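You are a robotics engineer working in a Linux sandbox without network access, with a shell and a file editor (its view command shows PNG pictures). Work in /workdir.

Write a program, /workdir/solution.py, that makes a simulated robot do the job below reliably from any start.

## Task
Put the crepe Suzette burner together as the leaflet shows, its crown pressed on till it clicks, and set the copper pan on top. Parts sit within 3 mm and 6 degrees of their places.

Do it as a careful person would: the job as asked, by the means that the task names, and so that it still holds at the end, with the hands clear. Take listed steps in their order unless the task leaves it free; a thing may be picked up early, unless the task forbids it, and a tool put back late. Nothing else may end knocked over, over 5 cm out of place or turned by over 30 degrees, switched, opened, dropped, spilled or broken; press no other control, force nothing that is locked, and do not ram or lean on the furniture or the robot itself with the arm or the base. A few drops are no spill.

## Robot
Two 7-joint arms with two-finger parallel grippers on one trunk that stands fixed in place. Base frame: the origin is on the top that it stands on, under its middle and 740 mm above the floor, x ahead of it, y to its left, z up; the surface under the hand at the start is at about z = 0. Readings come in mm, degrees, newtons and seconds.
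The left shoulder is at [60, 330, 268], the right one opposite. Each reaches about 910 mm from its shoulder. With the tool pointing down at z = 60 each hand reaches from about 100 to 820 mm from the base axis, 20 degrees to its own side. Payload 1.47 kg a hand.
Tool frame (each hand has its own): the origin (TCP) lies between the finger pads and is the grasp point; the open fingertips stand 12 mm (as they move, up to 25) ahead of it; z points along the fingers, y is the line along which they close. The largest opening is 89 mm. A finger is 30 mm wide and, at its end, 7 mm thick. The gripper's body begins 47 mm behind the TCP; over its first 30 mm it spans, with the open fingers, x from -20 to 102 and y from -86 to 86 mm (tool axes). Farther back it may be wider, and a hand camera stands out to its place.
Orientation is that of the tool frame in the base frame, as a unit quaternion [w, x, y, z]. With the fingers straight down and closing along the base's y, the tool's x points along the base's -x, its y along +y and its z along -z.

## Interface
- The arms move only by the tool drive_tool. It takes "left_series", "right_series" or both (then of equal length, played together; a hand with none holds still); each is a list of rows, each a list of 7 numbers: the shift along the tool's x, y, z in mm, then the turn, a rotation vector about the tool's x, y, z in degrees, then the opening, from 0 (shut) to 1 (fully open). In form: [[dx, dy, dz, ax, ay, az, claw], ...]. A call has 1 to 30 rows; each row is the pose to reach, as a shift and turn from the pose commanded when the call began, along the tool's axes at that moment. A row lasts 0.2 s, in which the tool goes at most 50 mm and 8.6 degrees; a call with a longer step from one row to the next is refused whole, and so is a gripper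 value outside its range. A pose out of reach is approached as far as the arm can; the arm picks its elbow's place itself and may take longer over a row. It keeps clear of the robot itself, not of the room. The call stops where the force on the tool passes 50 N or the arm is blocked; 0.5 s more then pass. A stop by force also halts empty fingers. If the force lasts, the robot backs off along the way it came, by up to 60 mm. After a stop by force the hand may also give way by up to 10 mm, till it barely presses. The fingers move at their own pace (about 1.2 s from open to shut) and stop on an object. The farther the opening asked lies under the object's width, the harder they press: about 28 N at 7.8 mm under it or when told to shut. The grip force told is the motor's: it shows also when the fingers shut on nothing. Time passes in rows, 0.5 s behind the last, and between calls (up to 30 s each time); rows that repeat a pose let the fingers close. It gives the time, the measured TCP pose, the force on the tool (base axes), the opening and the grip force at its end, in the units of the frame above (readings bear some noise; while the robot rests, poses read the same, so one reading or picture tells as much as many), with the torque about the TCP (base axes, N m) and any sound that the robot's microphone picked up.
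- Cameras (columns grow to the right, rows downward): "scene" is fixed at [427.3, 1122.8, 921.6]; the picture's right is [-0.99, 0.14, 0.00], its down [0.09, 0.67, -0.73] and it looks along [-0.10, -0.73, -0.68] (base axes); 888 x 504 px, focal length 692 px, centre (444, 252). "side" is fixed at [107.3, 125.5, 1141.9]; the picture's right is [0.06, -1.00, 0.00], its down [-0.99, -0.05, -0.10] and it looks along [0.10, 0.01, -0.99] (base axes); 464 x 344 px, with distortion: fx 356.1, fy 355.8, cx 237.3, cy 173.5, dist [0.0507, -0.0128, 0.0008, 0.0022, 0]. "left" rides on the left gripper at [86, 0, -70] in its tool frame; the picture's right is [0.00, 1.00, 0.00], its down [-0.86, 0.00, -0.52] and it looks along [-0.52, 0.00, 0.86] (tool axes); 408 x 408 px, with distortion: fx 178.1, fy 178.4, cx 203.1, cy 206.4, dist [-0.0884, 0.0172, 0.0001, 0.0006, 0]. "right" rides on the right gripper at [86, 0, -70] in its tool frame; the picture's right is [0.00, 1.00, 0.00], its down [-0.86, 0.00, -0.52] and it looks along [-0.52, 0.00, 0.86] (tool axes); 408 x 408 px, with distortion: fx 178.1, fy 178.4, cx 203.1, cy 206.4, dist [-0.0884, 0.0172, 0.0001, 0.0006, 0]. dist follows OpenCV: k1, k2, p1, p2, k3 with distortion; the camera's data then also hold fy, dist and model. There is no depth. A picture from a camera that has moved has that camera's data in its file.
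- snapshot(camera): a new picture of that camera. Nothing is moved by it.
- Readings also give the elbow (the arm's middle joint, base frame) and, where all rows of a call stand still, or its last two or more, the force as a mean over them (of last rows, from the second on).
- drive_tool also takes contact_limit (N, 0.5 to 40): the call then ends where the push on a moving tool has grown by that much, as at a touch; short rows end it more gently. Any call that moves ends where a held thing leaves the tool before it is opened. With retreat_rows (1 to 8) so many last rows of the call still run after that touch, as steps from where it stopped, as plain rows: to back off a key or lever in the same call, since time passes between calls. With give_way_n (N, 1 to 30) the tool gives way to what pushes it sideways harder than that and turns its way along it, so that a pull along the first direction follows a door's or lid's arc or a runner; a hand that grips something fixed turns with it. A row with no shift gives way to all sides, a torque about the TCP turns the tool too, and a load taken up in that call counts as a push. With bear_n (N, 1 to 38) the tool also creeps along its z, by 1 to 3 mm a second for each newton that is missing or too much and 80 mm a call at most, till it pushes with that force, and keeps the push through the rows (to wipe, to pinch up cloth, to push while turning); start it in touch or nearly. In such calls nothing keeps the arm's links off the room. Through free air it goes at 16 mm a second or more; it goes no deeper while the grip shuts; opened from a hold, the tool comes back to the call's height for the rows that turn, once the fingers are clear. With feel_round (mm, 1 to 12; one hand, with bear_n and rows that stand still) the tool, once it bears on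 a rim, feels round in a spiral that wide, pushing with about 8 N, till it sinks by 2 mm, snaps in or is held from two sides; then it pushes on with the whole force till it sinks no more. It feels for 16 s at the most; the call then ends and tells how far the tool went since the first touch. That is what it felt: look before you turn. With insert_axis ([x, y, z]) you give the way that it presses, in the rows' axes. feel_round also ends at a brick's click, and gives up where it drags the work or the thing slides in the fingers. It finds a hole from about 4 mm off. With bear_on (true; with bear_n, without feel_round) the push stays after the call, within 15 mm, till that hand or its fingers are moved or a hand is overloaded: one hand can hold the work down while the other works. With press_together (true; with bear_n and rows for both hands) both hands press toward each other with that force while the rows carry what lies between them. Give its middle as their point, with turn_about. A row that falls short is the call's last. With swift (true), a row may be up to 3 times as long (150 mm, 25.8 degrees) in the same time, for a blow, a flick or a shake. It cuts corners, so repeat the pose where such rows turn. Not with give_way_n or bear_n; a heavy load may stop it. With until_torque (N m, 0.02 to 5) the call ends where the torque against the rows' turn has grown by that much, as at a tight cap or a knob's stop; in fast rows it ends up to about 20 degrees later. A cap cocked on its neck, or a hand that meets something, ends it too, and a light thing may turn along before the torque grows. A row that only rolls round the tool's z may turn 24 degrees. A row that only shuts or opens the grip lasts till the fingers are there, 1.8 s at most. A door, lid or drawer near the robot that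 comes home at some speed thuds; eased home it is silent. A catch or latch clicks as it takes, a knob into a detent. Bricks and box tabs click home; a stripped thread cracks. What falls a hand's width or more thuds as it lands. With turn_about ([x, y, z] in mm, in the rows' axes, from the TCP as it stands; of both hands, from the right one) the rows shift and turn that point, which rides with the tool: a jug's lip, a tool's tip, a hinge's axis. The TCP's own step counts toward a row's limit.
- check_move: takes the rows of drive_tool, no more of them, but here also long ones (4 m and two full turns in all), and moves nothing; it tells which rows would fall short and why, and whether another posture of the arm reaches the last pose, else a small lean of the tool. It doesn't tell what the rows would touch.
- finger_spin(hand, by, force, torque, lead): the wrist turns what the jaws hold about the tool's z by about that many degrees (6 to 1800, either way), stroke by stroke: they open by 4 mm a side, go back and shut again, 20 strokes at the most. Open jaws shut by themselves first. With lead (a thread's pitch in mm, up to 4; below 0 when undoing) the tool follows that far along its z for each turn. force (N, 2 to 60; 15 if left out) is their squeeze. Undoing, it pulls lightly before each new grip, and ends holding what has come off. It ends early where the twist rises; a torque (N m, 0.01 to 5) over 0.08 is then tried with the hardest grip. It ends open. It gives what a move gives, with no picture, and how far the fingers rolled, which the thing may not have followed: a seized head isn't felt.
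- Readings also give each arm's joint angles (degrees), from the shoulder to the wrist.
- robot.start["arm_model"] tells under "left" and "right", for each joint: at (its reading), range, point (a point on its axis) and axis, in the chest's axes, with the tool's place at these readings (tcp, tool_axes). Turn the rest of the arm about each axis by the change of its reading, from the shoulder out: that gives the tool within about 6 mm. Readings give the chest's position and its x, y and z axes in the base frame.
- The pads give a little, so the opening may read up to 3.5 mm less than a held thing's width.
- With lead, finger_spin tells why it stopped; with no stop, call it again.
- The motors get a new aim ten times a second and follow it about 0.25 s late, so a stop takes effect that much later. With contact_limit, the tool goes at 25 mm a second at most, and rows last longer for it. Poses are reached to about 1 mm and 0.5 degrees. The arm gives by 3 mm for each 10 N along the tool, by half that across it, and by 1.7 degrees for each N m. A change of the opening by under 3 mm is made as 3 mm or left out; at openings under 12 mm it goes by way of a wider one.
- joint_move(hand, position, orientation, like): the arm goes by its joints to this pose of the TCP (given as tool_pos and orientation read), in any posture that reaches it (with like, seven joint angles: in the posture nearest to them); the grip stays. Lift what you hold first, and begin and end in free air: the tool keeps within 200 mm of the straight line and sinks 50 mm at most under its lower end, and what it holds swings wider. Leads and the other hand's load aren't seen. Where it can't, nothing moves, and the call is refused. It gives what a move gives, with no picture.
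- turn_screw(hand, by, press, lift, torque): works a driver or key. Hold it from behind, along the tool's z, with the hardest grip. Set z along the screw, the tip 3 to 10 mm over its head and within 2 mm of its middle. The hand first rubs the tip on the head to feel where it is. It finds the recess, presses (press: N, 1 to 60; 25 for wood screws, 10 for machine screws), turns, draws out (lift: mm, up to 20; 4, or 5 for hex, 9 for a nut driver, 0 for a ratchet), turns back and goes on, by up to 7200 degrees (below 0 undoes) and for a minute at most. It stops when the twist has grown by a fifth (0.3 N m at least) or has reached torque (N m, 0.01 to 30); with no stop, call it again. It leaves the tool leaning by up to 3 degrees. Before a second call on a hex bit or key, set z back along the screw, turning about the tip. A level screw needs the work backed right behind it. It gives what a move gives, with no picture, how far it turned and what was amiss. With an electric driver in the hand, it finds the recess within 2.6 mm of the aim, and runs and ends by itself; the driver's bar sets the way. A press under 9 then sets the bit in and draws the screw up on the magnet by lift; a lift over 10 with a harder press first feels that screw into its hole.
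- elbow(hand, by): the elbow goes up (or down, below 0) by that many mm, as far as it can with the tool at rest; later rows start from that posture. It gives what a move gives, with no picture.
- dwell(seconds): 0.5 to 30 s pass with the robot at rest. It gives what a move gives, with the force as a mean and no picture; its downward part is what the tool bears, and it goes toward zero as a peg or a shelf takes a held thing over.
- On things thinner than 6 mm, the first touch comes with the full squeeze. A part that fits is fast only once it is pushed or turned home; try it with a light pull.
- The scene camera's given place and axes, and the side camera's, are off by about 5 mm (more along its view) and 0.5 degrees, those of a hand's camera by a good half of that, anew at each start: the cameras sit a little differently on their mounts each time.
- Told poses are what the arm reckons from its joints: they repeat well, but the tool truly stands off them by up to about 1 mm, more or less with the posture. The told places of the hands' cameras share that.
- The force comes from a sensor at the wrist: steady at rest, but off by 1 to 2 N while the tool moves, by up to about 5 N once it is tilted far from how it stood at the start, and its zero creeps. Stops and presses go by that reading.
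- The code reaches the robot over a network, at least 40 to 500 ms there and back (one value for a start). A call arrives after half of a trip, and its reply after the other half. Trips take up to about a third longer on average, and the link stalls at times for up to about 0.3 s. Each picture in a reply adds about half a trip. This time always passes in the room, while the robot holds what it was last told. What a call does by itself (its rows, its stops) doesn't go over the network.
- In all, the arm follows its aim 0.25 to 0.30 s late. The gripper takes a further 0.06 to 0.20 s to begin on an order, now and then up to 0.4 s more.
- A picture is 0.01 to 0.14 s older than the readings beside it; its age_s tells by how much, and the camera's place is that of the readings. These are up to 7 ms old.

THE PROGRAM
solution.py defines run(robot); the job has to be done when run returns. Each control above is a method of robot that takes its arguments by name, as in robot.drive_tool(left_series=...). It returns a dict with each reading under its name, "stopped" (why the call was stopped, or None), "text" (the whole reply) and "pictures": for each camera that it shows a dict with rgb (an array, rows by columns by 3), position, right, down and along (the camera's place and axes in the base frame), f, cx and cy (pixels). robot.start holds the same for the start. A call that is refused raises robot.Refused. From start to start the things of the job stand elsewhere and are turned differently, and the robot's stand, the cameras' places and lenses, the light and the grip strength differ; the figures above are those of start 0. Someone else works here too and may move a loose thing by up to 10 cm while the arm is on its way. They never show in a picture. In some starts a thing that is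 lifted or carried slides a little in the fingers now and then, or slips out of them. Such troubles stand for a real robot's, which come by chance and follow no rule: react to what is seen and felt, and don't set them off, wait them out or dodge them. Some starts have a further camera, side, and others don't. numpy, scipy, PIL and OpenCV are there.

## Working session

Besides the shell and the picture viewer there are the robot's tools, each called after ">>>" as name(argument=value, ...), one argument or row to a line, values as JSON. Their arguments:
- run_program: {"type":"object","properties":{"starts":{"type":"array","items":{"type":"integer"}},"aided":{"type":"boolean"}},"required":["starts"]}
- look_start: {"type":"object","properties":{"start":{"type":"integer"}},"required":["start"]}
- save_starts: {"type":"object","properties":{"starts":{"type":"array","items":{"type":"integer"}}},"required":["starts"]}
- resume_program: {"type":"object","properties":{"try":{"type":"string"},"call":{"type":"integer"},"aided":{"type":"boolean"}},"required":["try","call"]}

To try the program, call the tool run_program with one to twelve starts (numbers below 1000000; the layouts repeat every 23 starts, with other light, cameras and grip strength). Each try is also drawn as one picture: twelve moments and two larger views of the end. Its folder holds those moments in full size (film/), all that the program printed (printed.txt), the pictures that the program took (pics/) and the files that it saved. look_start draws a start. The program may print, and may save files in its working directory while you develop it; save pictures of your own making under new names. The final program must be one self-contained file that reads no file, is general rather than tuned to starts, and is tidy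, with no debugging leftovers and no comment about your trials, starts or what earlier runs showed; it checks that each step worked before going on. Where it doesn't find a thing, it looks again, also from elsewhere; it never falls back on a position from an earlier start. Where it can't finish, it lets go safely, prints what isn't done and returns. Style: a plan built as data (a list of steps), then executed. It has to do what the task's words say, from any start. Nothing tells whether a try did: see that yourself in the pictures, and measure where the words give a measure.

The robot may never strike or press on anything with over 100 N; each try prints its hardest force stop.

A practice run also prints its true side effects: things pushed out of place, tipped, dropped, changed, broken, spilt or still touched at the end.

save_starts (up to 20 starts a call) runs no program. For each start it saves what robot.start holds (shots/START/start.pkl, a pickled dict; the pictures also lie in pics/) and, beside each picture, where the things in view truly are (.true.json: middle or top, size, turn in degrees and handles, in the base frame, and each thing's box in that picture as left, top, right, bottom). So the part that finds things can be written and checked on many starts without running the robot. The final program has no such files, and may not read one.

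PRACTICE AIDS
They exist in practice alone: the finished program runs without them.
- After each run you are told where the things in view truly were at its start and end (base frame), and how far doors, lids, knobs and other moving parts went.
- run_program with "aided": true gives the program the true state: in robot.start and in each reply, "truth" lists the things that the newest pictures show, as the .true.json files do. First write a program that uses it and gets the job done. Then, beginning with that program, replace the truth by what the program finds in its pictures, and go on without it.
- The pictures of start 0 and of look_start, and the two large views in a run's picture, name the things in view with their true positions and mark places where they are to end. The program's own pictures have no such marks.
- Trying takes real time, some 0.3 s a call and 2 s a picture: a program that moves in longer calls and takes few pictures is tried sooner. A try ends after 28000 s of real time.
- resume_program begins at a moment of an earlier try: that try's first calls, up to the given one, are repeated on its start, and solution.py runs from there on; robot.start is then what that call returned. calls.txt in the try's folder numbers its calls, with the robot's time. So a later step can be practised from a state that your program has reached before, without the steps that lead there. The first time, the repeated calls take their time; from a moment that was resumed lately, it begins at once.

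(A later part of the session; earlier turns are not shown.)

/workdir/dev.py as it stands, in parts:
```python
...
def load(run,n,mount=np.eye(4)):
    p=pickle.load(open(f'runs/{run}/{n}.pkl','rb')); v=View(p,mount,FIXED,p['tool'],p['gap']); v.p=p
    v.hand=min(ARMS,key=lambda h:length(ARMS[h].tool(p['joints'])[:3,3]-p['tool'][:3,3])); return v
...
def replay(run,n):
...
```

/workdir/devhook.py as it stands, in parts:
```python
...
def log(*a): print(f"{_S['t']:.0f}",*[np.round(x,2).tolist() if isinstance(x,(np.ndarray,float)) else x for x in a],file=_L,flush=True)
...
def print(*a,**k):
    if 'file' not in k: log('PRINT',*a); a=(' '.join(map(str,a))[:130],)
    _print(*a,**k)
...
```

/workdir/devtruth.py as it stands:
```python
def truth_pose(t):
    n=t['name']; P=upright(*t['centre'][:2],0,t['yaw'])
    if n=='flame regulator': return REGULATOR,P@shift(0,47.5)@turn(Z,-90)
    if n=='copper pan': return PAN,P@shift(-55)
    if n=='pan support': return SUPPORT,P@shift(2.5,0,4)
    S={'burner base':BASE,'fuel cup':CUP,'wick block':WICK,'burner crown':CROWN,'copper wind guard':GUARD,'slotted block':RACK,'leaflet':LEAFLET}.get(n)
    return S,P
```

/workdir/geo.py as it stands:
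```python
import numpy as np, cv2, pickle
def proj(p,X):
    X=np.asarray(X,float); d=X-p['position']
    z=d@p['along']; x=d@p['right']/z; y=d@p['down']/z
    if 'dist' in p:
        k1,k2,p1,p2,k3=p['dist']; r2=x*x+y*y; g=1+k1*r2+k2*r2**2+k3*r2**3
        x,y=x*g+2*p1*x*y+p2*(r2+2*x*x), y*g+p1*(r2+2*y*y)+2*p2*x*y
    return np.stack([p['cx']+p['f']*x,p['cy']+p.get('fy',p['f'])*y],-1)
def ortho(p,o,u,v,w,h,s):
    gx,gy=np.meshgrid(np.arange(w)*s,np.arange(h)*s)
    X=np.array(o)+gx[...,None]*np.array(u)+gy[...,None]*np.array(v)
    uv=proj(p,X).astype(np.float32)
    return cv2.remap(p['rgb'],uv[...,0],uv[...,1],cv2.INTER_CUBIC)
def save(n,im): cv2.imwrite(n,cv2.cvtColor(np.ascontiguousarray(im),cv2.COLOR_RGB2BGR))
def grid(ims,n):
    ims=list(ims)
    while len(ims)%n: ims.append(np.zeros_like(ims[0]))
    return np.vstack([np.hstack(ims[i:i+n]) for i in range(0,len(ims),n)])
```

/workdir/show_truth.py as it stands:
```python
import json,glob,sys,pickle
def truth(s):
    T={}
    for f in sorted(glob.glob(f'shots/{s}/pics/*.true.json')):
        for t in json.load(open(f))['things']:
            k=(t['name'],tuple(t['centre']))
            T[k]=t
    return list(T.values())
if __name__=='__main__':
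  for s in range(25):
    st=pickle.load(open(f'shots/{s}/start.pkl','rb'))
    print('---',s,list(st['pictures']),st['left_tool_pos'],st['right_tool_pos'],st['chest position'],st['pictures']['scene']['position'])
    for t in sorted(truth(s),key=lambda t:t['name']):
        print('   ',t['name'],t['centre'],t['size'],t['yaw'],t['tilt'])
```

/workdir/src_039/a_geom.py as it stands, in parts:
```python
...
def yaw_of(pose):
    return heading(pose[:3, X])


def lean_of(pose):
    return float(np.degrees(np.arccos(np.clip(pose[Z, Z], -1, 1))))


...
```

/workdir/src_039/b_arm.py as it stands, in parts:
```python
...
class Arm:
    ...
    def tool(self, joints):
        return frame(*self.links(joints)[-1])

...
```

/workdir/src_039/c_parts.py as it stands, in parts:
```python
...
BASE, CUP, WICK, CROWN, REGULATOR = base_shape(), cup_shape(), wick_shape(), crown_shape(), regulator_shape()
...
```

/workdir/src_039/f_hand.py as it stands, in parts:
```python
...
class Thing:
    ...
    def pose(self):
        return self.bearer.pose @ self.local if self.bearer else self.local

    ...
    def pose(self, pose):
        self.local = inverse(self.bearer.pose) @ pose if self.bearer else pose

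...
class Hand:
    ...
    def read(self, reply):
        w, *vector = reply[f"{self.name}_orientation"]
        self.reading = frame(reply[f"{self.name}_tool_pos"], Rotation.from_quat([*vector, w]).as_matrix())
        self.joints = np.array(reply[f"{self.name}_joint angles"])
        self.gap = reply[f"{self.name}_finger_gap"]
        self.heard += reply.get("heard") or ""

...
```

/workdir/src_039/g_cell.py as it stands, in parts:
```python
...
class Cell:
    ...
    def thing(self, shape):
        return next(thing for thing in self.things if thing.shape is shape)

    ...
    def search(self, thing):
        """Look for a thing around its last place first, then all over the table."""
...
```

```bash
cd /workdir; ls runs | tail -20; cat rs.py; cat lg.sh; cat devhook.py; cat mot.sh mot.py
```

```text
034_start55
035_start42
036_start42
037_start56
037_start58
037_start59
037_start60
037_start61
037_start62
037_start63
037_start67
038_start60
039_start64
039_start65
039_start66
039_start68
039_start69
039_start70
039_start71
039_start72
import sys,re,glob
# rs.py RUNPREFIX : one-line-per-event summary
for d in sorted(glob.glob(f'runs/{sys.argv[1]}*'),key=lambda d:int(d.split('start')[1])):
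    L=open(d+'/log.txt').read().split('\n'); o=[]; tries=0; step=''
    for i,l in enumerate(L):
        if ' ===== ' in l: tries=0; step=l.split('===== ')[1]
        if 'STOP stopped in row' in l: tries+=1
        if 'left the tool' in l or 'thud' in l: o.append('SLIP@'+l.split()[0]+l[l.index('['):l.index(']')+1].replace(' ',''))
        if ' DROP ' in l: o.append('DROP:'+l.split('DROP ')[1].split(' [')[0].split()[-1])
        if 'REFUSED' in l: o.append('R')
        if 'Traceback' in l: o.append('CRASH '+L[-3][-100:])
        if ' DONE ' in l:
            e=re.search(r'err\[(\S+) (\S+) z(\S+)/(\S+) y(\S+) t',l); w=l.split()[2][:3]
            o.append(f"{w}{tries if tries!=1 else ''}"+(f"!{e[1]},{e[2]}" if e and max(abs(float(e[1])),abs(float(e[2])))>1.8 else '')+('*' if 'snap' in l else ''))
    print(d[5:],*o)
#!/bin/bash
# lg.sh RUN from-pattern nlines
awk "/$2/{f=1} f" /workdir/runs/$1/log.txt | head -${3:-40} | sed -E 's/ [0-9.]+s$//; s/-0\.0/0/g; s/\.0([], ])/\1/g; s/, /,/g; s/  +/ /g' | cut -c1-${4:-135}

import pickle,time,traceback
np.set_printoptions(suppress=True,linewidth=200,precision=1)
_L=open('log.txt','w'); _S=dict(n=0,truth=[],t=0,cell=None,views={})
def log(*a): print(f"{_S['t']:.0f}",*[np.round(x,2).tolist() if isinstance(x,(np.ndarray,float)) else x for x in a],file=_L,flush=True)
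_print=print
def print(*a,**k):
    if 'file' not in k: log('PRINT',*a); a=(' '.join(map(str,a))[:130],)
    _print(*a,**k)
def _true(shape,pose):
    c=[]
    for t in _S['truth']:
        try: S,P=truth_pose(t)
        except Exception: continue
        if S and S.name==shape.name: c.append((length(P[:2,3]-pose[:2,3]),P,t))
    if not c: return ''
    _,P,t=min(c,key=lambda k:k[0]); z=t['foot_top_z'][0]
    return f"err[{pose[0,3]-P[0,3]:.1f} {pose[1,3]-P[1,3]:.1f} z{pose[2,3]:.1f}/{z} y{float(wrap(yaw_of(pose)-yaw_of(P),shape.period)) if shape.period else 0:.1f} t{lean_of(pose):.1f}/{t['tilt']}]"
_fit=fit
def fit(shape,pose,views,spread,screens=(),pivot=None,hunt=True):
    t=time.time(); f=_fit(shape,pose,views,spread,screens,pivot,hunt)
    log(f"  fit {shape.name.split()[-1]} v{[getattr(v,'n','s') for v in views]} s{f.score:.2f} e{f.extent:.0f} d{to_twist(inverse(pose)@f.pose).round(1).tolist()}",_true(shape,f.pose),f'{time.time()-t:.1f}s')
    return f
_mounting=mounting
def mounting(*a):
    r=_mounting(*a); log('  mount',to_twist(r[0]),'score',r[2],_true(a[0],r[1])); return r
_cand=Chart.candidates
def _c(self,shape,allowed,count):
    r=_cand(self,shape,allowed,count); log(f'  cand {shape.name.split()[-1]} l{r[0][1]:.2f}',r[0][0][:2,3],_true(shape,r[0][0])); return r
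Chart.candidates=_c
_view=Cell.view
def _v(self,camera,picture):
    v=_view(self,camera,picture); _S['n']+=1; v.n=_S['n']
    h=[h for h in self.hands if h.name==camera]
    pickle.dump(dict(picture,camera=camera,tool=v.tool,gap=h[0].gap if h else 89,mount=inverse(v.told)@v.pose,arms=[(k.joints,k.gap) for k in self.hands],truth=_S.get('last'),
        things=[(t.shape.name,t.pose,'hand' if isinstance(t.bearer,Hand) else t.bearer and t.bearer.shape.name) for t in self.things]),open(f'v{v.n}.pkl','wb'))
    return v
Cell.view=_v
_easiest=Hold.easiest.__func__
def _ea(cls,*a):
    c=_easiest(cls,*a)
    if not c: log('--- no choice'); return c
    log('--- choice',c.hand.name,'cost',c.cost,'grasp',[id(g) for g in c.part.shape.grasps].index(id(c.grasp)),'tilt',180-lean_of(c.grasp.tool)); return c
Hold.easiest=classmethod(_ea)
_co=carry_out
def carry_out(step,cell):
    log('=====',step.title); r=_co(step,cell)
    if isinstance(step,Fitting) and r: log('DONE',step.shape.name.split()[-1],to_twist(inverse(step.seat)@step.hold.part.local).round(1),_true(step.shape,step.hold.part.pose),step.hold.hand.heard)
    return r
_mis=Fitting.misfit
def _m(self,cell):
    o=_mis(self,cell); log('MISFIT',self.shape.name.split()[-1],(self.hold.part.pose-self.place(cell).pose)[:3,3],_true(self.shape,self.hold.part.pose),_true(BASE,cell.thing(BASE).pose)); return o
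Fitting.misfit=_m
_plain=plainest
def plainest(fits,*a):
    f=_plain(fits,*a)
    if len(fits)>1: log('  plain',[k is f for k in fits].index(True))
    return f
_lk=Hold.look
def _l(self,*a):
    v=_lk(self,*a); log('  held z',self.part.pose[2,3],'off',to_twist(self.part.local@self.grasp.tool).round(1)); return v
Hold.look=_l
class _R:
    def __init__(s,r): s.r=r; s.Refused=r.Refused; s.start=r.start; s.take(r.start)
    def take(s,r):
        _S['t']=r.get('time') or _S['t']
        if r.get('truth') and r.get('pictures'):
            _S['last']=r['truth']; names={t['name'] for t in r['truth']}
            _S['truth']=[t for t in _S['truth'] if t['name'] not in names]+list(r['truth'])
    def __getattr__(s,n):
        def f(**k):
            h=k.get('hand') or [q[:-7] for q in list(k)+['right_series'] if q.endswith('_series')][0]
            try: r=getattr(s.r,n)(**k)
            except s.Refused as e: log('REFUSED',n,h,np.round(k.get('like',[])),str(e)[:200]); raise
            s.take(r)
            if n!='snapshot': log(n[:5],h[:1],np.round(r[h+'_tool_pos'],1),'F',np.round(r[h+'_force']),'gap',r[h+'_finger_gap'],*(['q',np.round(r[h+'_joint angles']).astype(int),'dq',abs(np.subtract(r[h+'_joint angles'],k['like'])).max()] if n=='joint_move' else []),'STOP '+r['stopped'][:60] if r['stopped'] else '','HEARD '+str(r['heard']) if r.get('heard') else '')
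            return r
        return f
_run=run
def run(robot):
    try: _run(_R(robot))
    except Exception: log(traceback.format_exc()); _print(traceback.format_exc()[-300:])
#!/bin/bash
cd /workdir; export OMP_NUM_THREADS=1 OPENBLAS_NUM_THREADS=1; rm -f /tmp/fail_*; (python mot.py 0 $1 > o0.txt 2>&1 & python mot.py 1 $1 > o1.txt 2>&1; wait); cat o0.txt o1.txt | sort -n
exec(open('dev.py').read())
import builtins
S={}
def glide(self,target,pace=20,**o):
    q=self.arm.nearest(target,self.joints)
    if q is not None: self.joints=q
    self.reading=target; self.gap=max(self.opening,S.get('w',0) if self.opening==0 else 0)
def swing(self,goal):
    if self.load:
        P=self.arm.tool(np.linspace(self.joints,goal,9))@self.load.local; d=length(np.diff(P[:,:3,3],axis=0)).sum()
        S['way']+=d; S['high']+=d*(P[:,Z,3]>60).mean(); S['lean']=max(S['lean'],max(map(lean_of,P))); S['xmin']=min(S['xmin'],P[:,X,3].min())
        if max(map(lean_of,P))>25 and '/' not in S['o'][-1]: S['o'][-1]+='/'
    S['n']+=1; self.joints=goal; self.reading=self.arm.tool(goal); return True
Hand.glide,Hand.swing=glide,swing
Cell.look=lambda s,c:1; Cell.measure=Cell.check_around=lambda *a:None; Hold.look=lambda s:1
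Cell.match=lambda s,t,v,sp,pose=None:Fit(t.pose if pose is None else pose,.8 if pose is None or np.allclose(pose,t.pose) else .4,200)
mounting=lambda sh,v,p,sc:(np.eye(4),p[0],.8)
_seize=Hold.seize
def seize(s): S['w']=s.grasp.width; S['o'].append(f'{s.part.shape.name.split()[-1][:1]}{s.hand.name[0].upper()}{s.cost:.0f}'); _seize(s)
Hold.seize=seize
_slide=Hold.slide
def slide(s,o): S['o'].append(f'slide{o[:2].round()}'); _slide(s,o)
Hold.slide=slide
_press=PressCrown.press
def press(s,c,k):
    try: _press(s,c,k)
    except Trouble as t:
        if 'clicked' not in str(t): raise
PressCrown.press=press
_route=Arm.path
def route(s,*a):
    t=time.time(); r=_route(s,*a); S['t']=max(S['t'],time.time()-t)
    if r is None: S['fail']+=1; pickle.dump((s.side,np.array(a[:2]),a[2],[vars(b) for b in a[3]]),open(f'/tmp/fail_{S["s"]}_{S["fail"]}.pkl','wb'))
    return r
Arm.path=route
def print(m): S['o'].append('['+m.split(': ')[-1].replace('there is no way through for the ','NW ')[:20]+']')
_low=Arm.low_path
def low(*a):
    r=_low(*a); S['o'][-1]+='' if r else '^'; return r
Arm.low_path=low
seed=int(sys.argv[2]) if len(sys.argv)>2 else 0
for s in (range(int(sys.argv[1]),23,2) if sys.argv[1] in '01' else map(int,sys.argv[1].strip(',').split(','))):
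    Fake.start=pickle.load(open(f'shots/{s}/start.pkl','rb')); c=Cell(Fake); t0=time.time(); R=np.random.default_rng(seed)
    S.update(s=s,o=[],way=0,high=0,lean=0,xmin=999,n=0,t=0,fail=0)
    for t in truth(s):
        Sh,P=truth_pose(t)
        if Sh: c.things.append(Thing(Sh,P))
    if not any(t.shape is RACK for t in c.things): sp=[t for t in c.things if t.shape is SUPPORT]; c.things.append(Thing(RACK,np.mean([t.pose for t in sp],0)@shift(-2.5,0,-4)))
    c.things=[t for t in c.things if t.shape is not SUPPORT]+[Thing(SUPPORT,c.thing(RACK).pose@k@shift(2.5),c.thing(RACK)) for k in SLOTS]
    if seed:
        for t in c.things:
            if not t.bearer: t.pose=t.pose@upright(*R.normal(0,4,2),0,R.normal(0,2))
    have={t.shape for t in c.things}
    for st in build_plan()[2:]:
        if getattr(st,'shape',CROWN) in have and not carry_out(st,c): S['o'].append('FAILED'); break
    builtins.print(s,*S['o'],f"| way{S['way']:.0f} high{S['high']/S['way']:.2f} lean{S['lean']:.0f} x{S['xmin']:.0f} n{S['n']} none{S['fail']} t{S['t']:.0f}/{time.time()-t0:.0f}",flush=True)
```

```bash
cd /workdir; python rs.py 039; grep -n "PRINT\|=====\|choice\|MISFIT\|DONE" runs/039_start70/log.txt | cut -c1-190 | tail -50
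```

```text
039_start64 cup blo cro reg gua sup sup sup pan
039_start65 cup blo cro* reg gua sup sup4 sup pan
039_start66 cup blo cro* reg gua sup!-1.0,-2.4 sup!-2.3,0.9 sup pan
039_start68 cup blo SLIP@177[337.2,485.2,41.0] cro2 reg gua sup sup SLIP@510[356.8,308.2,82.7] SLIP@560[287.0,231.8,69.3] sup5 pan0
039_start69 cup blo cro* reg gua sup sup3 sup pan
039_start70 cup blo cro* reg SLIP@395[213.0,-83.6,103.0] gua sup R R SLIP@1041[290.0,-82.0,53.1] R sup11 sup pan
039_start71 cup blo cro* SLIP@254[225.5,263.8,50.6] reg gua sup sup sup pan0
039_start72 cup blo cro* reg SLIP@359[403.6,67.3,141.7] SLIP@409[378.0,123.4,111.6] gua3 sup sup4 sup SLIP@666[287.1,409.9,198.5]
335:253 PRINT lay the regulator on the crown: the flame regulator is not where it was
347:262 --- choice left cost 1.96 grasp 0 tilt 0.0
417:305 MISFIT regulator [-0.59, -0.18, -0.6] err[0.5 -1.0 z64.5/65.0 y-0.5 t0.1/0] err[0.4 0.1 z0.1/0.0 y-0.6 t0.0/0]
418:305 DONE regulator [1.7, 0.0, -0.6, -0.0, 0.1, 0.2] err[0.5 -1.0 z64.5/65.0 y-0.5 t0.1/0] 
419:305 ===== see where the wind guard has its window
446:362 ===== set the wind guard over them
447:362 --- choice left cost 0.98 grasp 15 tilt 0.0
479:395 PRINT set the wind guard over them: the wind guard is not where it was
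507:426 --- choice left cost 0.73 grasp 15 tilt 0.0
576:474 MISFIT guard [-0.29, 0.02, -0.18] err[-0.2 -0.3 z16.2/16.0 y-0.6 t0.0/0] err[0.0 0.7 z0.4/0.0 y-0.5 t0.0/0]
577:474 DONE guard [-0.1, -0.3, -0.2, 0.0, -0.0, -0.1] err[-0.2 -0.3 z16.2/16.0 y-0.6 t0.0/0] 
578:474 ===== see which way the pan supports face
591:490 ===== set pan support 1 in its notch
592:490 --- choice left cost 6.4 grasp 2 tilt 15.0
661:537 MISFIT support [0.26, -0.67, -0.31] err[0.2 0.6 z69.8/70.0 y0.3 t0.0/0] err[0.6 1.2 z0.2/0.0 y-0.5 t0.1/0]
662:537 DONE support [-0.2, -0.7, -0.3, 0.0, -0.1, -0.2] err[0.2 0.6 z69.8/70.0 y0.3 t0.0/0] 
663:537 ===== set pan support 2 in its notch
664:537 --- choice right cost 6.98 grasp 3 tilt 30.0
768:607 MISFIT support [5.82, 24.84, -0.51] err[0.7 9.6 z70.0/54.0 y-0.5 t12.7/55] err[-0.1 1.2 z0.5/0.0 y-0.4 t0.1/0]
769:607 PRINT set pan support 2 in its notch: the pan support does not sit right
770:607 --- choice right cost 12.15 grasp 22 tilt 15.0
835:644 PRINT set pan support 2 in its notch: the pan support is not where it was
1206:890 --- no choice
1207:890 --- no choice
1208:890 --- no choice
1231:929 --- no choice
1232:929 --- no choice
1233:929 --- no choice
1256:966 --- no choice
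1257:966 --- no choice
1258:966 --- choice right cost 12.8 grasp 44 tilt 90.0
1321:1014 PRINT set pan support 2 in its notch: no hand can bring the pan support to its place
1322:1014 --- no choice
1323:1014 --- choice left cost 12.7 grasp 29 tilt 55.0
1345:1041 PRINT set pan support 2 in its notch: the pan support is not where it was
1367:1073 --- no choice
1368:1073 --- choice left cost 14.99 grasp 39 tilt 35.0
1432:1128 --- choice right cost 12.22 grasp 22 tilt 15.0
1506:1181 MISFIT support [0.16, -0.02, -0.37] err[0.4 0.5 z70.2/70.0 y0.0 t0.0/0] err[0.4 1.9 z0.5/0.0 y-0.5 t0.1/0]
1507:1181 DONE support [0.1, -0.1, -0.4, -0.0, 0.0, -0.4] err[0.4 0.5 z70.2/70.0 y0.0 t0.0/0] 
1508:1181 ===== set pan support 3 in its notch
1509:1181 --- choice right cost 4.43 grasp 0 tilt 0.0
1579:1225 MISFIT support [-0.02, 0.47, -0.43] err[-1.2 1.7 z70.0/70.0 y0.5 t0.0/0] err[-0.0 2.0 z0.4/0.0 y-0.4 t0.0/0]
1580:1225 DONE support [0.6, -0.2, -0.4, 0.0, -0.0, -0.1] err[-1.2 1.7 z70.0/70.0 y0.5 t0.0/0] 
1581:1225 ===== set the pan on top
1582:1225 --- choice right cost 3.77 grasp 0 tilt 39.8
1662:1296 MISFIT pan [0.58, 0.45, -0.57] err[0.1 0.1 z112.3/112.0 y0.5 t0.0/0] err[0.5 1.1 z0.9/0.0 y-0.8 t0.1/0]
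1663:1296 DONE pan [0.6, 0.4, -0.6, -0.1, -0.1, 0.3] err[0.1 0.1 z112.3/112.0 y0.5 t0.0/0] 
1664:1296 ===== take the hands away
1668:1307 PRINT The burner is put together and the pan is on top.
```

```bash
cd /workdir; ./lg.sh 039_start72 "set the pan on top" 60 170
```

```text
625 ===== set the pan on top
625 --- choice left cost 12.72 grasp 30 tilt 39.8
628 drive l [308.9,324.9,213.6] F [0,0,0] gap 12.2 
631 joint l [465.4,135,205.3] F [0,0,0] gap 12.2 q [47,-7,-16,131,-19,51,-66] dq 0.26 
633 joint l [401,-212.1,137.3] F [0,0,0] gap 12.2 q [90,31,-29,104,-38,33,1] dq 2.35 
633 fit pan v[129] s0.62 e646 d[-0.3,1.9,-0.1,0,0,-0.9] err[-1.9 -0.5 z-0.1/0 y-0.6 t0.0/0]
638 drive l [382.7,-207.2,54.6] F [0,-1,0] gap 12.2 
638 fit pan v[130] s0.50 e583 d[0,-1.1,0.1,0,0.1,0.7] err[-3 -0.5 z0.1/0 y0.1 t0.1/0]
638 fit pan v[129,130] s0.58 e1230 d[0.1,1,-0.2,0.1,0.1,-0.5] err[-2 -0.5 z-0.2/0 y-0.4 t0.1/0]
640 drive l [403.4,-209.9,28.4] F [0,-1,0] gap 12.2 
642 drive l [403.2,-210.1,29.3] F [2,-2,3] gap 3 
642 fit pan v[131] s0.51 e526 d[-0.1,0.1,1.2,0.9,-0.2,0.1] err[0.2 -1.6 z0.8/-1 y-1.2 t0.9/1]
642 fit pan v[131] s0.54 e525 d[-0.5,-0.7,1.6,0.7,0,0.3] err[-0.6 -1.2 z1.2/-1 y-1.1 t0.7/1]
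642 fit pan v[131] s0.53 e525 d[-0.7,-0.5,1.4,0.8,0.1,0.6] err[-0.4 -1 z1.0/-1 y-0.7 t0.8/1]
642 fit pan v[131] s0.56 e536 d[-1.2,-2.7,6.4,1.7,0.5,1.7] err[3.1 -1.4 z-0.9/-1 y0.4 t1.8/1]
642 fit pan v[131] s0.54 e530 d[-2.6,-10.2,14.6,1,0.3,1.1] err[1.2 -1.1 z0.4/-1 y-0.2 t1.0/1]
642 fit pan v[131] s0.62 e531 d[-0.7,-0.2,0.5,1.5,0.1,1.4] err[-0.1 -1 z0.1/-1 y0.1 t1.5/1]
642 plain 2
642 held z -0.89 off [2.6,0.6,4.8,1.8,-1.5,-1]
645 drive l [402.7,-209.6,55.7] F [0,0,-4] gap 3 
645 fit pan v[132] s0.57 e545 d[-0.4,-0.3,-0.3,-0.1,-0.2,0.3] err[2.7 -0.3 z25.9/26 y0.7 t1.8/1]
645 fit pan v[132] s0.58 e546 d[-0.7,-0.5,-0.2,-0.1,0,0.5] err[2.5 -0.1 z26.1/26 y1 t1.8/1]
645 fit pan v[132] s0.57 e551 d[-0.5,-0.5,-0.1,-0.3,0.1,0.4] err[2.5 -0.2 z26.2/26 y0.9 t1.7/1]
645 fit pan v[132] s0.54 e555 d[-2.1,-5.7,6.7,0.1,-0.1,0] err[2.6 0.1 z25.8/26 y0.5 t2.0/1]
645 fit pan v[132] s0.56 e552 d[-3.2,-10.8,13.8,-0.1,0.1,0.8] err[3 -0.1 z25.9/26 y1.3 t1.9/1]
645 fit pan v[132] s0.67 e551 d[-0.9,-2.3,0.4,-0.3,-0.2,0.3] err[0.6 0 z26.6/26 y0.8 t1.6/1]
645 plain 3
645 held z 26.64 off [2.6,1.9,2.7,1.5,-1.6,-1.4]
652 joint l [396.5,-109.2,50] F [0,-1,-4] gap 3 q [77,35,-14,105,-38,52,35] dq 1.49 
654 joint l [405.6,-33.9,80.1] F [0,0,-4] gap 3 q [76,19,-19,126,-53,41,32] dq 2.78 
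655 joint l [404.7,46.5,155.2] F [0,-1,-4] gap 3 q [62,-7,-12,144,-63,37,18] dq 3.06 
656 joint l [388.5,177.9,155.1] F [0,0,-4] gap 4.2 q [68,-13,-22,147,-51,61,38] dq 3.19 
658 joint l [400.9,281.8,200] F [0,0,-4] gap 4.6 q [58,-10,-28,134,-36,80,49] dq 0.42 
660 joint l [340.4,398.8,154.8] F [0,0,-4] gap 4.6 q [41,-3,-40,134,-20,83,70] dq 1.06 
661 joint l [289.2,507.8,114.5] F [0,0,-4] gap 4.9 q [18,4,-42,136,-16,76,70] dq 2.77 
663 joint l [351.6,463.2,200.1] F [0,0,-4] gap 6.8 q [12,3,-48,121,15,93,110] dq 7.52 
664 joint l [367.1,469.9,199.5] F [0,-1,-3] gap 4.9 q [-9,-17,-36,141,28,69,149] dq 1.53 
666 joint l [287.1,409.9,198.5] F [0,-1,0] gap 0 q [-12,-39,-35,156,15,73,153] dq 0.51 STOP stopped (left hand): the held thing left the tool; the comma 
666 PRINT set the pan on top: the copper pan is not where it was
668 joint l [366.1,284.6,330.4] F [0,0,0] gap 0 q [1,-68,-9,165,30,48,119] dq 0.28 
671 joint l [269.1,306,239.7] F [0,0,0] gap 0 q [2,-57,3,157,3,80,23] dq 0.34 
674 joint l [254.5,349.5,260.3] F [0,0,0] gap 0 q [-2,-80,-4,165,-2,79,-87] dq 0.64 
676 joint l [323.2,369.3,239.9] F [0,0,0] gap 0 q [-4,-42,-3,150,-2,72,-106] dq 1.09 
676 cand pan l0.45 [327.99,471.73] err[6.8 18.2 z0.0/-12 y-2.5 t0.0/13]
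676 fit pan v[133,134] s0.19 e998 d[0.2,2,-0.2,-0.1,0,-2.2] err[8 16.5 z-0.2/-12 y-4.7 t0.1/13]
676 fit pan v[133,134] s0.17 e990 d[7.3,1.4,0,0,-0.1,-0.1] err[27.3 5.2 z0/-12 y-11.6 t0.1/13]
676 fit pan v[133,134] s0.17 e1051 d[1.4,6.1,-0.1,0,0,2.4] err[-9.9 16.9 z-0.1/-12 y4.4 t0.0/13]
676 fit pan v[133,134] s0.08 e1051 d[0.1,2.2,-0.2,0,0,2.7] err[51.6 -153.8 z-0.2/-12 y-17.8 t0.0/13]
676 fit pan v[133,134] s0.07 e1103 d[-4.7,-2.4,0.1,0,0,-1.4] err[64.7 -174.3 z0.1/-12 y-30.9 t0.0/13]
676 fit pan v[133,134] s0.08 e1059 d[2,2.1,0.1,0,0,3.9] err[71.7 -142.5 z0.1/-12 y-16.6 t0.0/13]
676 fit pan v[133,134] s0.08 e1291 d[1.5,1.3,0.1,0.4,0.6,-2.2] err[-7.9 -133.7 z167.8/-12 y-16.1 t0.9/13]
684 joint l [360.3,283.6,300] F [0,0,0] gap 0 q [-4,-46,5,146,14,69,136] dq 1.98 
684 cand pan l0.44 [327.99,471.73] err[6.8 18.2 z0.0/-12 y-2.5 t0.0/13]
684 fit pan v[133,134,135] s0.24 e1350 d[11.4,9.2,-0.4,0,0,-4.9] err[4.1 3.8 z-0.4/-12 y-7.4 t0.0/13]
684 fit pan v[133,134,135] s0.16 e1289 d[1.1,2.7,0.2,0,0,-0.5] err[37.3 7.4 z0.2/-12 y-12 t0.0/13]
684 fit pan v[133,134,135] s0.17 e1282 d[0.4,6.5,-0.1,0,0,2.4] err[-8.9 17.3 z-0.1/-12 y4.4 t0.0/13]
684 fit pan v[133,134,135] s0.09 e1466 d[2.1,-0.9,-0.1,0,0,2.9] err[56.4 -165.6 z-0.1/-12 y-22.1 t0.0/13]
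684 fit pan v[133,134,135] s0.07 e1487 d[0.8,-4.7,0,0,0,0.9] err[59.2 -183.3 z0/-12 y-33.1 t0.0/13]
684 fit pan v[133,134,135] s0.08 e1485 d[-1.6,2.2,0,0,0,0] err[59.2 -147 z0/-12 y-16 t0.0/13]
684 fit pan v[133,134,135] s0.08 e1932 d[0.2,1.3,0.7,0.2,-0.6,-0.5] err[-6.8 -133 z168.4/-12 y-14.5 t0.8/13]
```

```bash
cd /workdir; ls runs/039_start72 | grep -v "^v[0-9]" | head; sed -n 663,770p runs/039_start70/log.txt | grep -v " fit \|plain" | sed -E 's/-0\.0/0/g; s/\.0([], ])/\1/g; s/, /,/g; s/  +/ /g' | cut -c1-170
```

```text
calls.txt
film
film.png
log.txt
pics
printed.txt
solution.py
537 ===== set pan support 2 in its notch
537 --- choice right cost 6.98 grasp 3 tilt 30.0
543 joint l [408.8,214.3,302.1] F [0,0,-1] gap 20 q [19,-22,-6,127,8,75,-48] dq 0.35 
546 joint l [202.3,532.5,342.9] F [0,0,-1] gap 20 q [-53,-45,-1,135,-1,90,1] dq 1.6 
548 drive r [-54.9,-760.3,394.6] F [0,0,0] gap 21.8 
551 joint r [369,-549.5,334.5] F [0,0,0] gap 21.8 q [-37,-8,1,106,0,95,2] dq 1.35 
554 joint r [311.9,-157.7,286] F [0,0,0] gap 21.8 q [31,-11,3,118,0,100,4] dq 0.29 
556 joint r [306.9,72.7,167.2] F [0,0,0] gap 21.8 q [53,29,6,87,-1,94,5] dq 1.54 
560 drive r [306.7,72.1,101.3] F [0,0,0] gap 21.8 
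564 drive r [306.7,71.8,56.2] F [0,0,0] gap 21.8 
566 drive r [306.8,71.7,56.3] F [0,0,0] gap 7.8 
566 held z 4.32 off [0,0.1,-0.3,-0.1,0.1,-0.1]
568 drive r [307,71.3,85.2] F [-1,0,0] gap 7.8 
568 held z 10.27 off [-6,0.3,26.6,-0.2,-9.7,-0.2]
571 drive r [307.3,71,166.5] F [0,0,-1] gap 7.8 
575 joint r [306.4,67.9,122.8] F [0,0,-2] gap 7.8 q [56,22,2,104,-1,74,1] dq 1.48 
576 joint r [196.3,1.5,92.5] F [0,1,-2] gap 7.8 q [69,7,-2,132,3,62,5] dq 2.74 
578 joint r [137.8,-67.9,121.9] F [0,0,-1] gap 7.8 q [73,-12,3,147,-2,66,-6] dq 5.21 
580 joint r [49.4,-98.1,196.8] F [0,0,-1] gap 7.8 q [77,-31,6,149,12,80,21] dq 2.77 
582 joint r [-40,-202,196.4] F [0,0,-1] gap 7.8 q [91,-56,14,162,22,91,28] dq 1.79 
583 joint r [-12.7,-218.5,205.3] F [0,1,-1] gap 7.8 q [94,-60,8,162,15,96,23] dq 2.32 
583 held z 130.39 off [-6,0.4,26.6,-0.4,-9.7,-0.3]
586 drive r [-13.7,-220.3,183] F [0,0,-1] gap 7.8 
586 held z 107.94 off [-6,0.5,26.6,-0.3,-9.7,-0.3]
590 drive r [-14.4,-220,154.9] F [0,0,0] gap 7.8 STOP stopped in row 12 (right hand): the force on the tool change 
590 held z 79.87 off [-6,0.4,26.6,-0.2,-9.7,0]
592 drive r [-13,-220,158.6] F [0,1,-1] gap 7.8 
594 drive r [-12.9,-219.8,154.8] F [0,0,0] gap 7.8 STOP stopped in row 4 (right hand): the force on the tool changed 
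594 held z 79.72 off [-6,0.3,26.6,0,-9.7,0.1]
596 drive r [-14.5,-220.6,158.7] F [0,0,-1] gap 7.8 
598 drive r [-14.6,-220.8,154.1] F [0,0,-1] gap 7.8 STOP stopped in row 4 (right hand): the force on the tool changed 
598 held z 79.65 off [-6,0.2,26.6,0.1,-9.7,0.1]
600 drive r [-14.8,-221.6,158.8] F [0,0,-1] gap 7.8 
601 drive r [-14.6,-221.9,153.2] F [0,0,-1] gap 7.8 STOP stopped in row 4 (right hand): the force on the tool changed 
601 held z 73.89 off [-4.8,0.1,30.3,0.6,-10.1,0.3]
604 drive r [-14.6,-221.7,153.3] F [0,0,0] gap 20 
605 drive r [-14.5,-222,198.7] F [0,0,0] gap 20 
607 drive r [-15.3,-221.3,248.4] F [0,0,0] gap 20 
607 MISFIT support [5.82,24.84,-0.51] err[0.7 9.6 z70.0/54 y-0.5 t12.7/55] err[-0.1 1.2 z0.5/0 y-0.4 t0.1/0]
607 PRINT set pan support 2 in its notch: the pan support does not sit right
607 --- choice right cost 12.15 grasp 22 tilt 15.0
```

```bash
cd /workdir; cat o0.txt o1.txt | sort -n; cat dev.py
```

```text
033_start41 pan 114 0 lost
033_start41 pan 114 1 lost
033_start42 pan 113 0 lost
033_start42 pan 113 1 lost
033_start43 pan 115 1 lost
033_start44 pan 110 0 lost
033_start44 pan 110 1 lost
033_start45 pan 112 0 lost
033_start45 pan 112 1 lost
033_start46 pan 108 0 lost
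033_start46 pan 108 1 lost
033_start47 pan 115 0 lost
033_start47 pan 115 1 lost
033_start57 pan 110 0 lost
033_start57 pan 110 1 lost
import pickle,time,sys,glob,os
exec(''.join(open(f).read() for f in sorted(glob.glob('src/[a-e]_*.py'))+['devtruth.py']))
from show_truth import truth
from geo import save,grid
from meas import pack
np.set_printoptions(suppress=True,linewidth=200,precision=2)
ST0=pickle.load(open('shots/0/start.pkl','rb')); ARMS={h:Arm(h,ST0) for h in('left','right')}
FIXED=np.vstack([b.balls() for b in POLE+ARMS['left'].column+ARMS['right'].column])
def start_view(st,cam):
    B=[FIXED]
    for h,a in ARMS.items():
        c,r=a.balls(st[h+'_joint angles'],gripper_balls(89)); b=np.c_[c,r]; B.append(b[:10] if h==cam else b)
    return View(st['pictures'][cam],np.eye(4),np.vstack(B),ARMS[cam].tool(st[cam+'_joint angles']) if cam in ARMS else None)
def load(run,n,mount=np.eye(4)):
    p=pickle.load(open(f'runs/{run}/{n}.pkl','rb')); v=View(p,mount,FIXED,p['tool'],p['gap']); v.p=p
    v.hand=min(ARMS,key=lambda h:length(ARMS[h].tool(p['joints'])[:3,3]-p['tool'][:3,3])); return v
def draw(v,items,zoom=2,crop=True,label=''):
    im=cv2.resize((255*np.clip(v.rgb/215.,0,1)**.75).astype(np.uint8),None,fx=zoom,fy=zoom,interpolation=cv2.INTER_CUBIC); U=[]
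    for shape,pose,screens in items:
        E=v.visible(shape,pose,screens)
        if len(E)<2: continue
        uv,st=v.project(inverse(v.pose)@pose,E); n=st[:,::-1]*(1,-1)/length(st)[:,None]; o,d=v.seek(uv,n,1.25); U.append(uv)
        for q,ok in zip(uv,(d>0)&(abs(o)<.6)): cv2.circle(im,np.int32(((q+.5)*zoom-.5)*16),9,(0,255,0) if ok else (255,0,0),-1,cv2.LINE_AA,4)
    if crop and U:
        U=np.vstack(U); lo=np.maximum((U.min(0)-12)*zoom,0).astype(int); hi=((U.max(0)+12)*zoom).astype(int); im=np.ascontiguousarray(im[lo[1]:hi[1],lo[0]:hi[0]])
    cv2.putText(im,label,(2,12),0,.45,(255,0,255),1); return im
def err(shape,P,T):
    d=to_twist(inverse(T)@P)
    if shape.period==0: d=np.r_[P[:3,3]-T[:3,3],lean_of(P),0,0]
    else: d[5]=wrap(d[5],shape.period)
    return d.round(1)
exec(''.join(open(f).read() for f in sorted(glob.glob('src/[f-i]_*.py'))))
SH={s.name:s for s in (BASE,CUP,WICK,CROWN,REGULATOR,GUARD,SUPPORT,RACK,PAN,LEAFLET)}
class Fake:
    start=ST0
def replay(run,n):
    p=pickle.load(open(f'runs/{run}/v{n}.pkl','rb')); c=Cell(Fake)
    for h,(q,g) in zip(c.hands,p['arms']):
        h.joints,h.gap,h.reading=q,g,h.arm.tool(q)
        if h.name==p['camera']: h.reading=p["tool"]; h.mount=p['mount']
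    for name,P,b in p['things']: c.things.append(Thing(SH[name],P))
    for t,(name,P,b) in zip(c.things,p['things']):
        if b=='hand': h=min(c.hands,key=lambda h:length((h.pose-P)[:3,3])); h.load=t; t.ride_on(h)
        elif b: t.ride_on(c.thing(SH[b]))
    v=c.view(p['camera'],p); v.p=p; return c,v
def true_of(v,shape,near=None):
    T=[(P,t) for t in v.p['truth'] for S,P in [truth_pose(t)] if S is shape]
    return T[0][0] if near is None else min(T,key=lambda k:length((k[0]-near)[:2,3]))[0]
```

View /workdir/runs/039_start72/film.png

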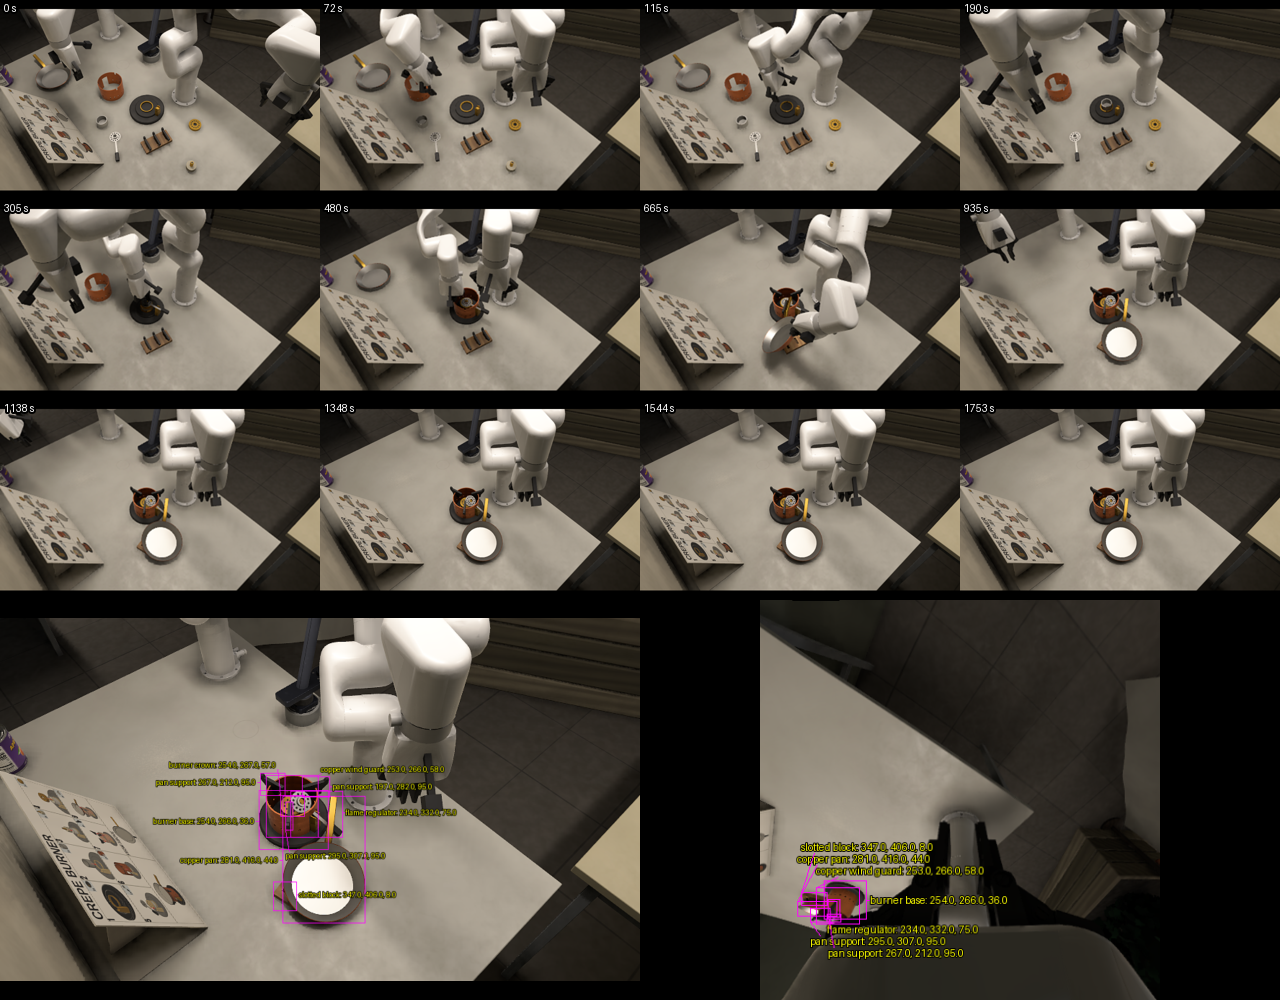

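```bash
cd /workdir; cat > t10.py <<'E'
exec(open('dev.py').read())
c,v=replay('039_start72',132)
h=c.hands[0]; print(h.load.shape.name, c.thing(BASE).pose[:2,3], yaw_of(c.thing(BASE).pose), yaw_of(h.load.pose))
Q=[[77,35,-14,105,-38,52,35],[76,19,-19,126,-53,41,32],[62,-7,-12,144,-63,37,18],[68,-13,-22,147,-51,61,38],[58,-10,-28,134,-36,80,49],[41,-3,-40,134,-20,83,70],[18,4,-42,136,-16,76,70],[12,3,-48,121,15,93,110],[-9,-17,-36,141,28,69,149],[-12,-39,-35,156,15,73,153]]
for q in Q:
    P=h.arm.tool(np.array(q,float))@h.load.local; print(P[:3,3].round(),round(yaw_of(P)),round(lean_of(P)))
E
python t10.py; (time ./mot.sh) 2>&1 | cut -c1-220
```

```text
copper pan [252.3  266.34] -163.6980650083057 -85.5454217316202
[475. -61.  16.] -46 1
[498.   2.  48.] -57 1
[496.  51. 127.] -71 0
[450. 244. 123.] -29 0
[398. 374. 167.] 15 1
[260. 450. 122.] 71 0
[192. 512.  81.] 97 1
[303. 382. 164.] 162 1
[406. 387. 166.] -143 1
[315. 319. 165.] -151 1
                                                 ~~~~~~~~~^^^^^^
                                                 ~~~~~~~~~^^^^^^
    if getattr(st,'shape',CROWN) in have and not carry_out(st,c): S['o'].append('FAILED'); break
    if getattr(st,'shape',CROWN) in have and not carry_out(st,c): S['o'].append('FAILED'); break
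  File "/workdir/mot.py", line 55, in <module>
  File "/workdir/mot.py", line 55, in <module>
  File "<string>", line 1080, in carry_out
  File "<string>", line 1080, in carry_out
  File "<string>", line 398, in anchored
  File "<string>", line 398, in anchored
  File "<string>", line 866, in do
  File "<string>", line 866, in do
  File "<string>", line 931, in misfit
  File "<string>", line 931, in misfit
  File "<string>", line 941, in check
  File "<string>", line 941, in check
AttributeError: 'int' object has no attribute 'pose'
AttributeError: 'int' object has no attribute 'pose'
Traceback (most recent call last):
Traceback (most recent call last):

real	0m9.425s
user	0m13.112s
sys	0m0.409s
```

```bash
cd /workdir; cat > pg.py <<'E'
import glob,re,sys
for d in sorted(glob.glob('runs/0[23][0-9]_*')):
    if int(d[5:8])<25: continue
    try: L=open(d+'/log.txt').read().split('\n')
    except: continue
    i=[k for k,l in enumerate(L) if '===== set the pan on top' in l]
    if not i: continue
    o=[];held=False;t0=0
    for l in L[i[0]:]:
        m=re.search(r'choice (\w)\w+ cost (\S+) grasp (\d+)',l)
        if m: o.append(f'|{m[1]} c{float(m[2]):.0f} a{20+16*(int(m[3])//2)}')
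        m=re.search(r'gap (\S+)',l)
        if m and ' l [' in l or m and ' r [' in l:
            g=float(m[1]); t=int(l.split()[0])
            if g<8.5 and not held: held=True;t0=t;last=g;o.append(f'{g}')
            elif held and g>10: held=False;o.append(f'rel@{t-t0}')
            elif held and abs(g-last)>.25: o.append(f'{g}@{t-t0}'); last=g
        m=re.search(r'held z (\S+) off \[(.*)\]',l)
        if m:
            v=[float(x) for x in m[2].split(',')]; a=(v[3]**2+v[4]**2+v[5]**2)**.5
            if a>4: o.append(f'sw{a:.0f}')
        if 'left the tool' in l: o.append('FELL')
    print(d[5:],*o)
E
python pg.py | cut -c1-200
```

```text
025_start15 |r c11 a292 5.1 5.5@3 5.1@27 rel@29
025_start16 |r c5 a20 5.2 4.8@20 rel@23
025_start19 |r c12 a36 3.9 4.5@2 3.9@16 rel@28
025_start20 |r c13 a52 4.8 4.3@23 rel@27
025_start21 |l c18 a116 5.3 rel@29
025_start22 |r c6 a52 4.8 rel@22
026_start25 |l c9 a276 4.8 rel@22
026_start28 |r c4 a20 5.3 rel@10 0.0 |r c4 a20 rel@10 5.3 rel@17
026_start32 |r c6 a52 4.4 sw4 rel@26
026_start40 |l c13 a116 5.2 4.4@13 rel@24
027_start27 |r c4 a20 5.1 rel@19
027_start30 |l c3 a20 5.1 5.5@7 5.1@23 rel@26
027_start33 |r c3 a20 5.3 rel@26
027_start38 |r c10 a292 5.3 5.6@12 5.3@13 rel@27
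033_start41 |r c7 a308 4.4 rel@19
033_start42 |r c14 a36 4.4 4.0@27 4.4@30 4.0@31 rel@34
033_start43 |r c13 a116 5.2 5.5@9 5.2@10 rel@21
033_start44 |r c11 a36 4.0 4.3@2 4.0@16 rel@28
033_start45 |r c6 a52 4.8 4.4@19 rel@22
033_start46 |r c7 a308 4.4 rel@27
033_start47 |r c4 a20 5.3 rel@23
033_start57 |l c9 a308 4.7 rel@29
035_start42 |r c14 a36 4.4 4.0@28 sw4 4.4@30 4.0@32 sw5 sw6 sw7 sw7 sw8 sw8 sw9 sw10 sw10 sw10 sw12 sw12 sw12 rel@94 |r c14 a68 5.6 rel@29 5.2 5.6@2 rel@6
036_start42 |r c14 a36 4.4 4.0@23 sw4 rel@26 4.4 rel@6
037_start56 |r c3 a20 5.3 rel@22 5.3 rel@6
037_start58 |r c13 a260 3.2 3.8@2 4.5@8 5.1@9 sw4 sw4 3.5@19 rel@21
037_start59 |r c6 a308 4.4 3.7@17 3.2@24 rel@27
037_start60 |l c12 a244 5.2 5.6@3 5.2@7 5.6@10 sw6 sw6 5.2@21 sw7 rel@25 5.6 5.2@4 rel@6 5.6 5.2@5 rel@7
037_start61 |r c9 a292 5.2 5.7@2 5.2@8 5.7@10 5.2@28 rel@30
037_start62 |r c5 a20 5.3 rel@21
037_start63 |r c12 a308 4.5 rel@28
037_start67 |r c17 a276 4.5 4.8@3 3.5@13 3.2@15 sw9 sw9 sw9 sw9 rel@28 3.2 rel@6
038_start60 |l c12 a244 5.2 5.6@4 5.2@8 5.6@10 sw6 sw6 5.2@22 sw7 rel@25 5.6 rel@3 5.6 rel@3 5.6 rel@3 5.6 rel@3 5.6 rel@3 5.6 rel@3 5.6 5.2@1 rel@3 5.2 rel@3 5.2 rel@3 5.2 rel@3
039_start64 |r c7 a308 4.3 4.8@7 4.3@19 rel@22
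039_start65 |r c9 a36 4.0 rel@26
039_start66 |r c11 a116 5.1 rel@24 5.1 rel@3
039_start68 |r c6 a52 4.9 4.3@21 rel@25
039_start69 |r c7 a308 4.4 rel@25
039_start70 |r c4 a20 5.2 rel@28
039_start71 |l c8 a276 4.8 5.2@2 4.8@10 4.4@17 sw4 rel@20 4.8 rel@2 4.8 rel@2
039_start72 |l c13 a260 3.0 4.2@14 4.6@16 4.9@19 6.8@21 4.9@22 0.0@24 FELL rel@78 0.0 rel@11 0.0 rel@39 |l c10 a52
```

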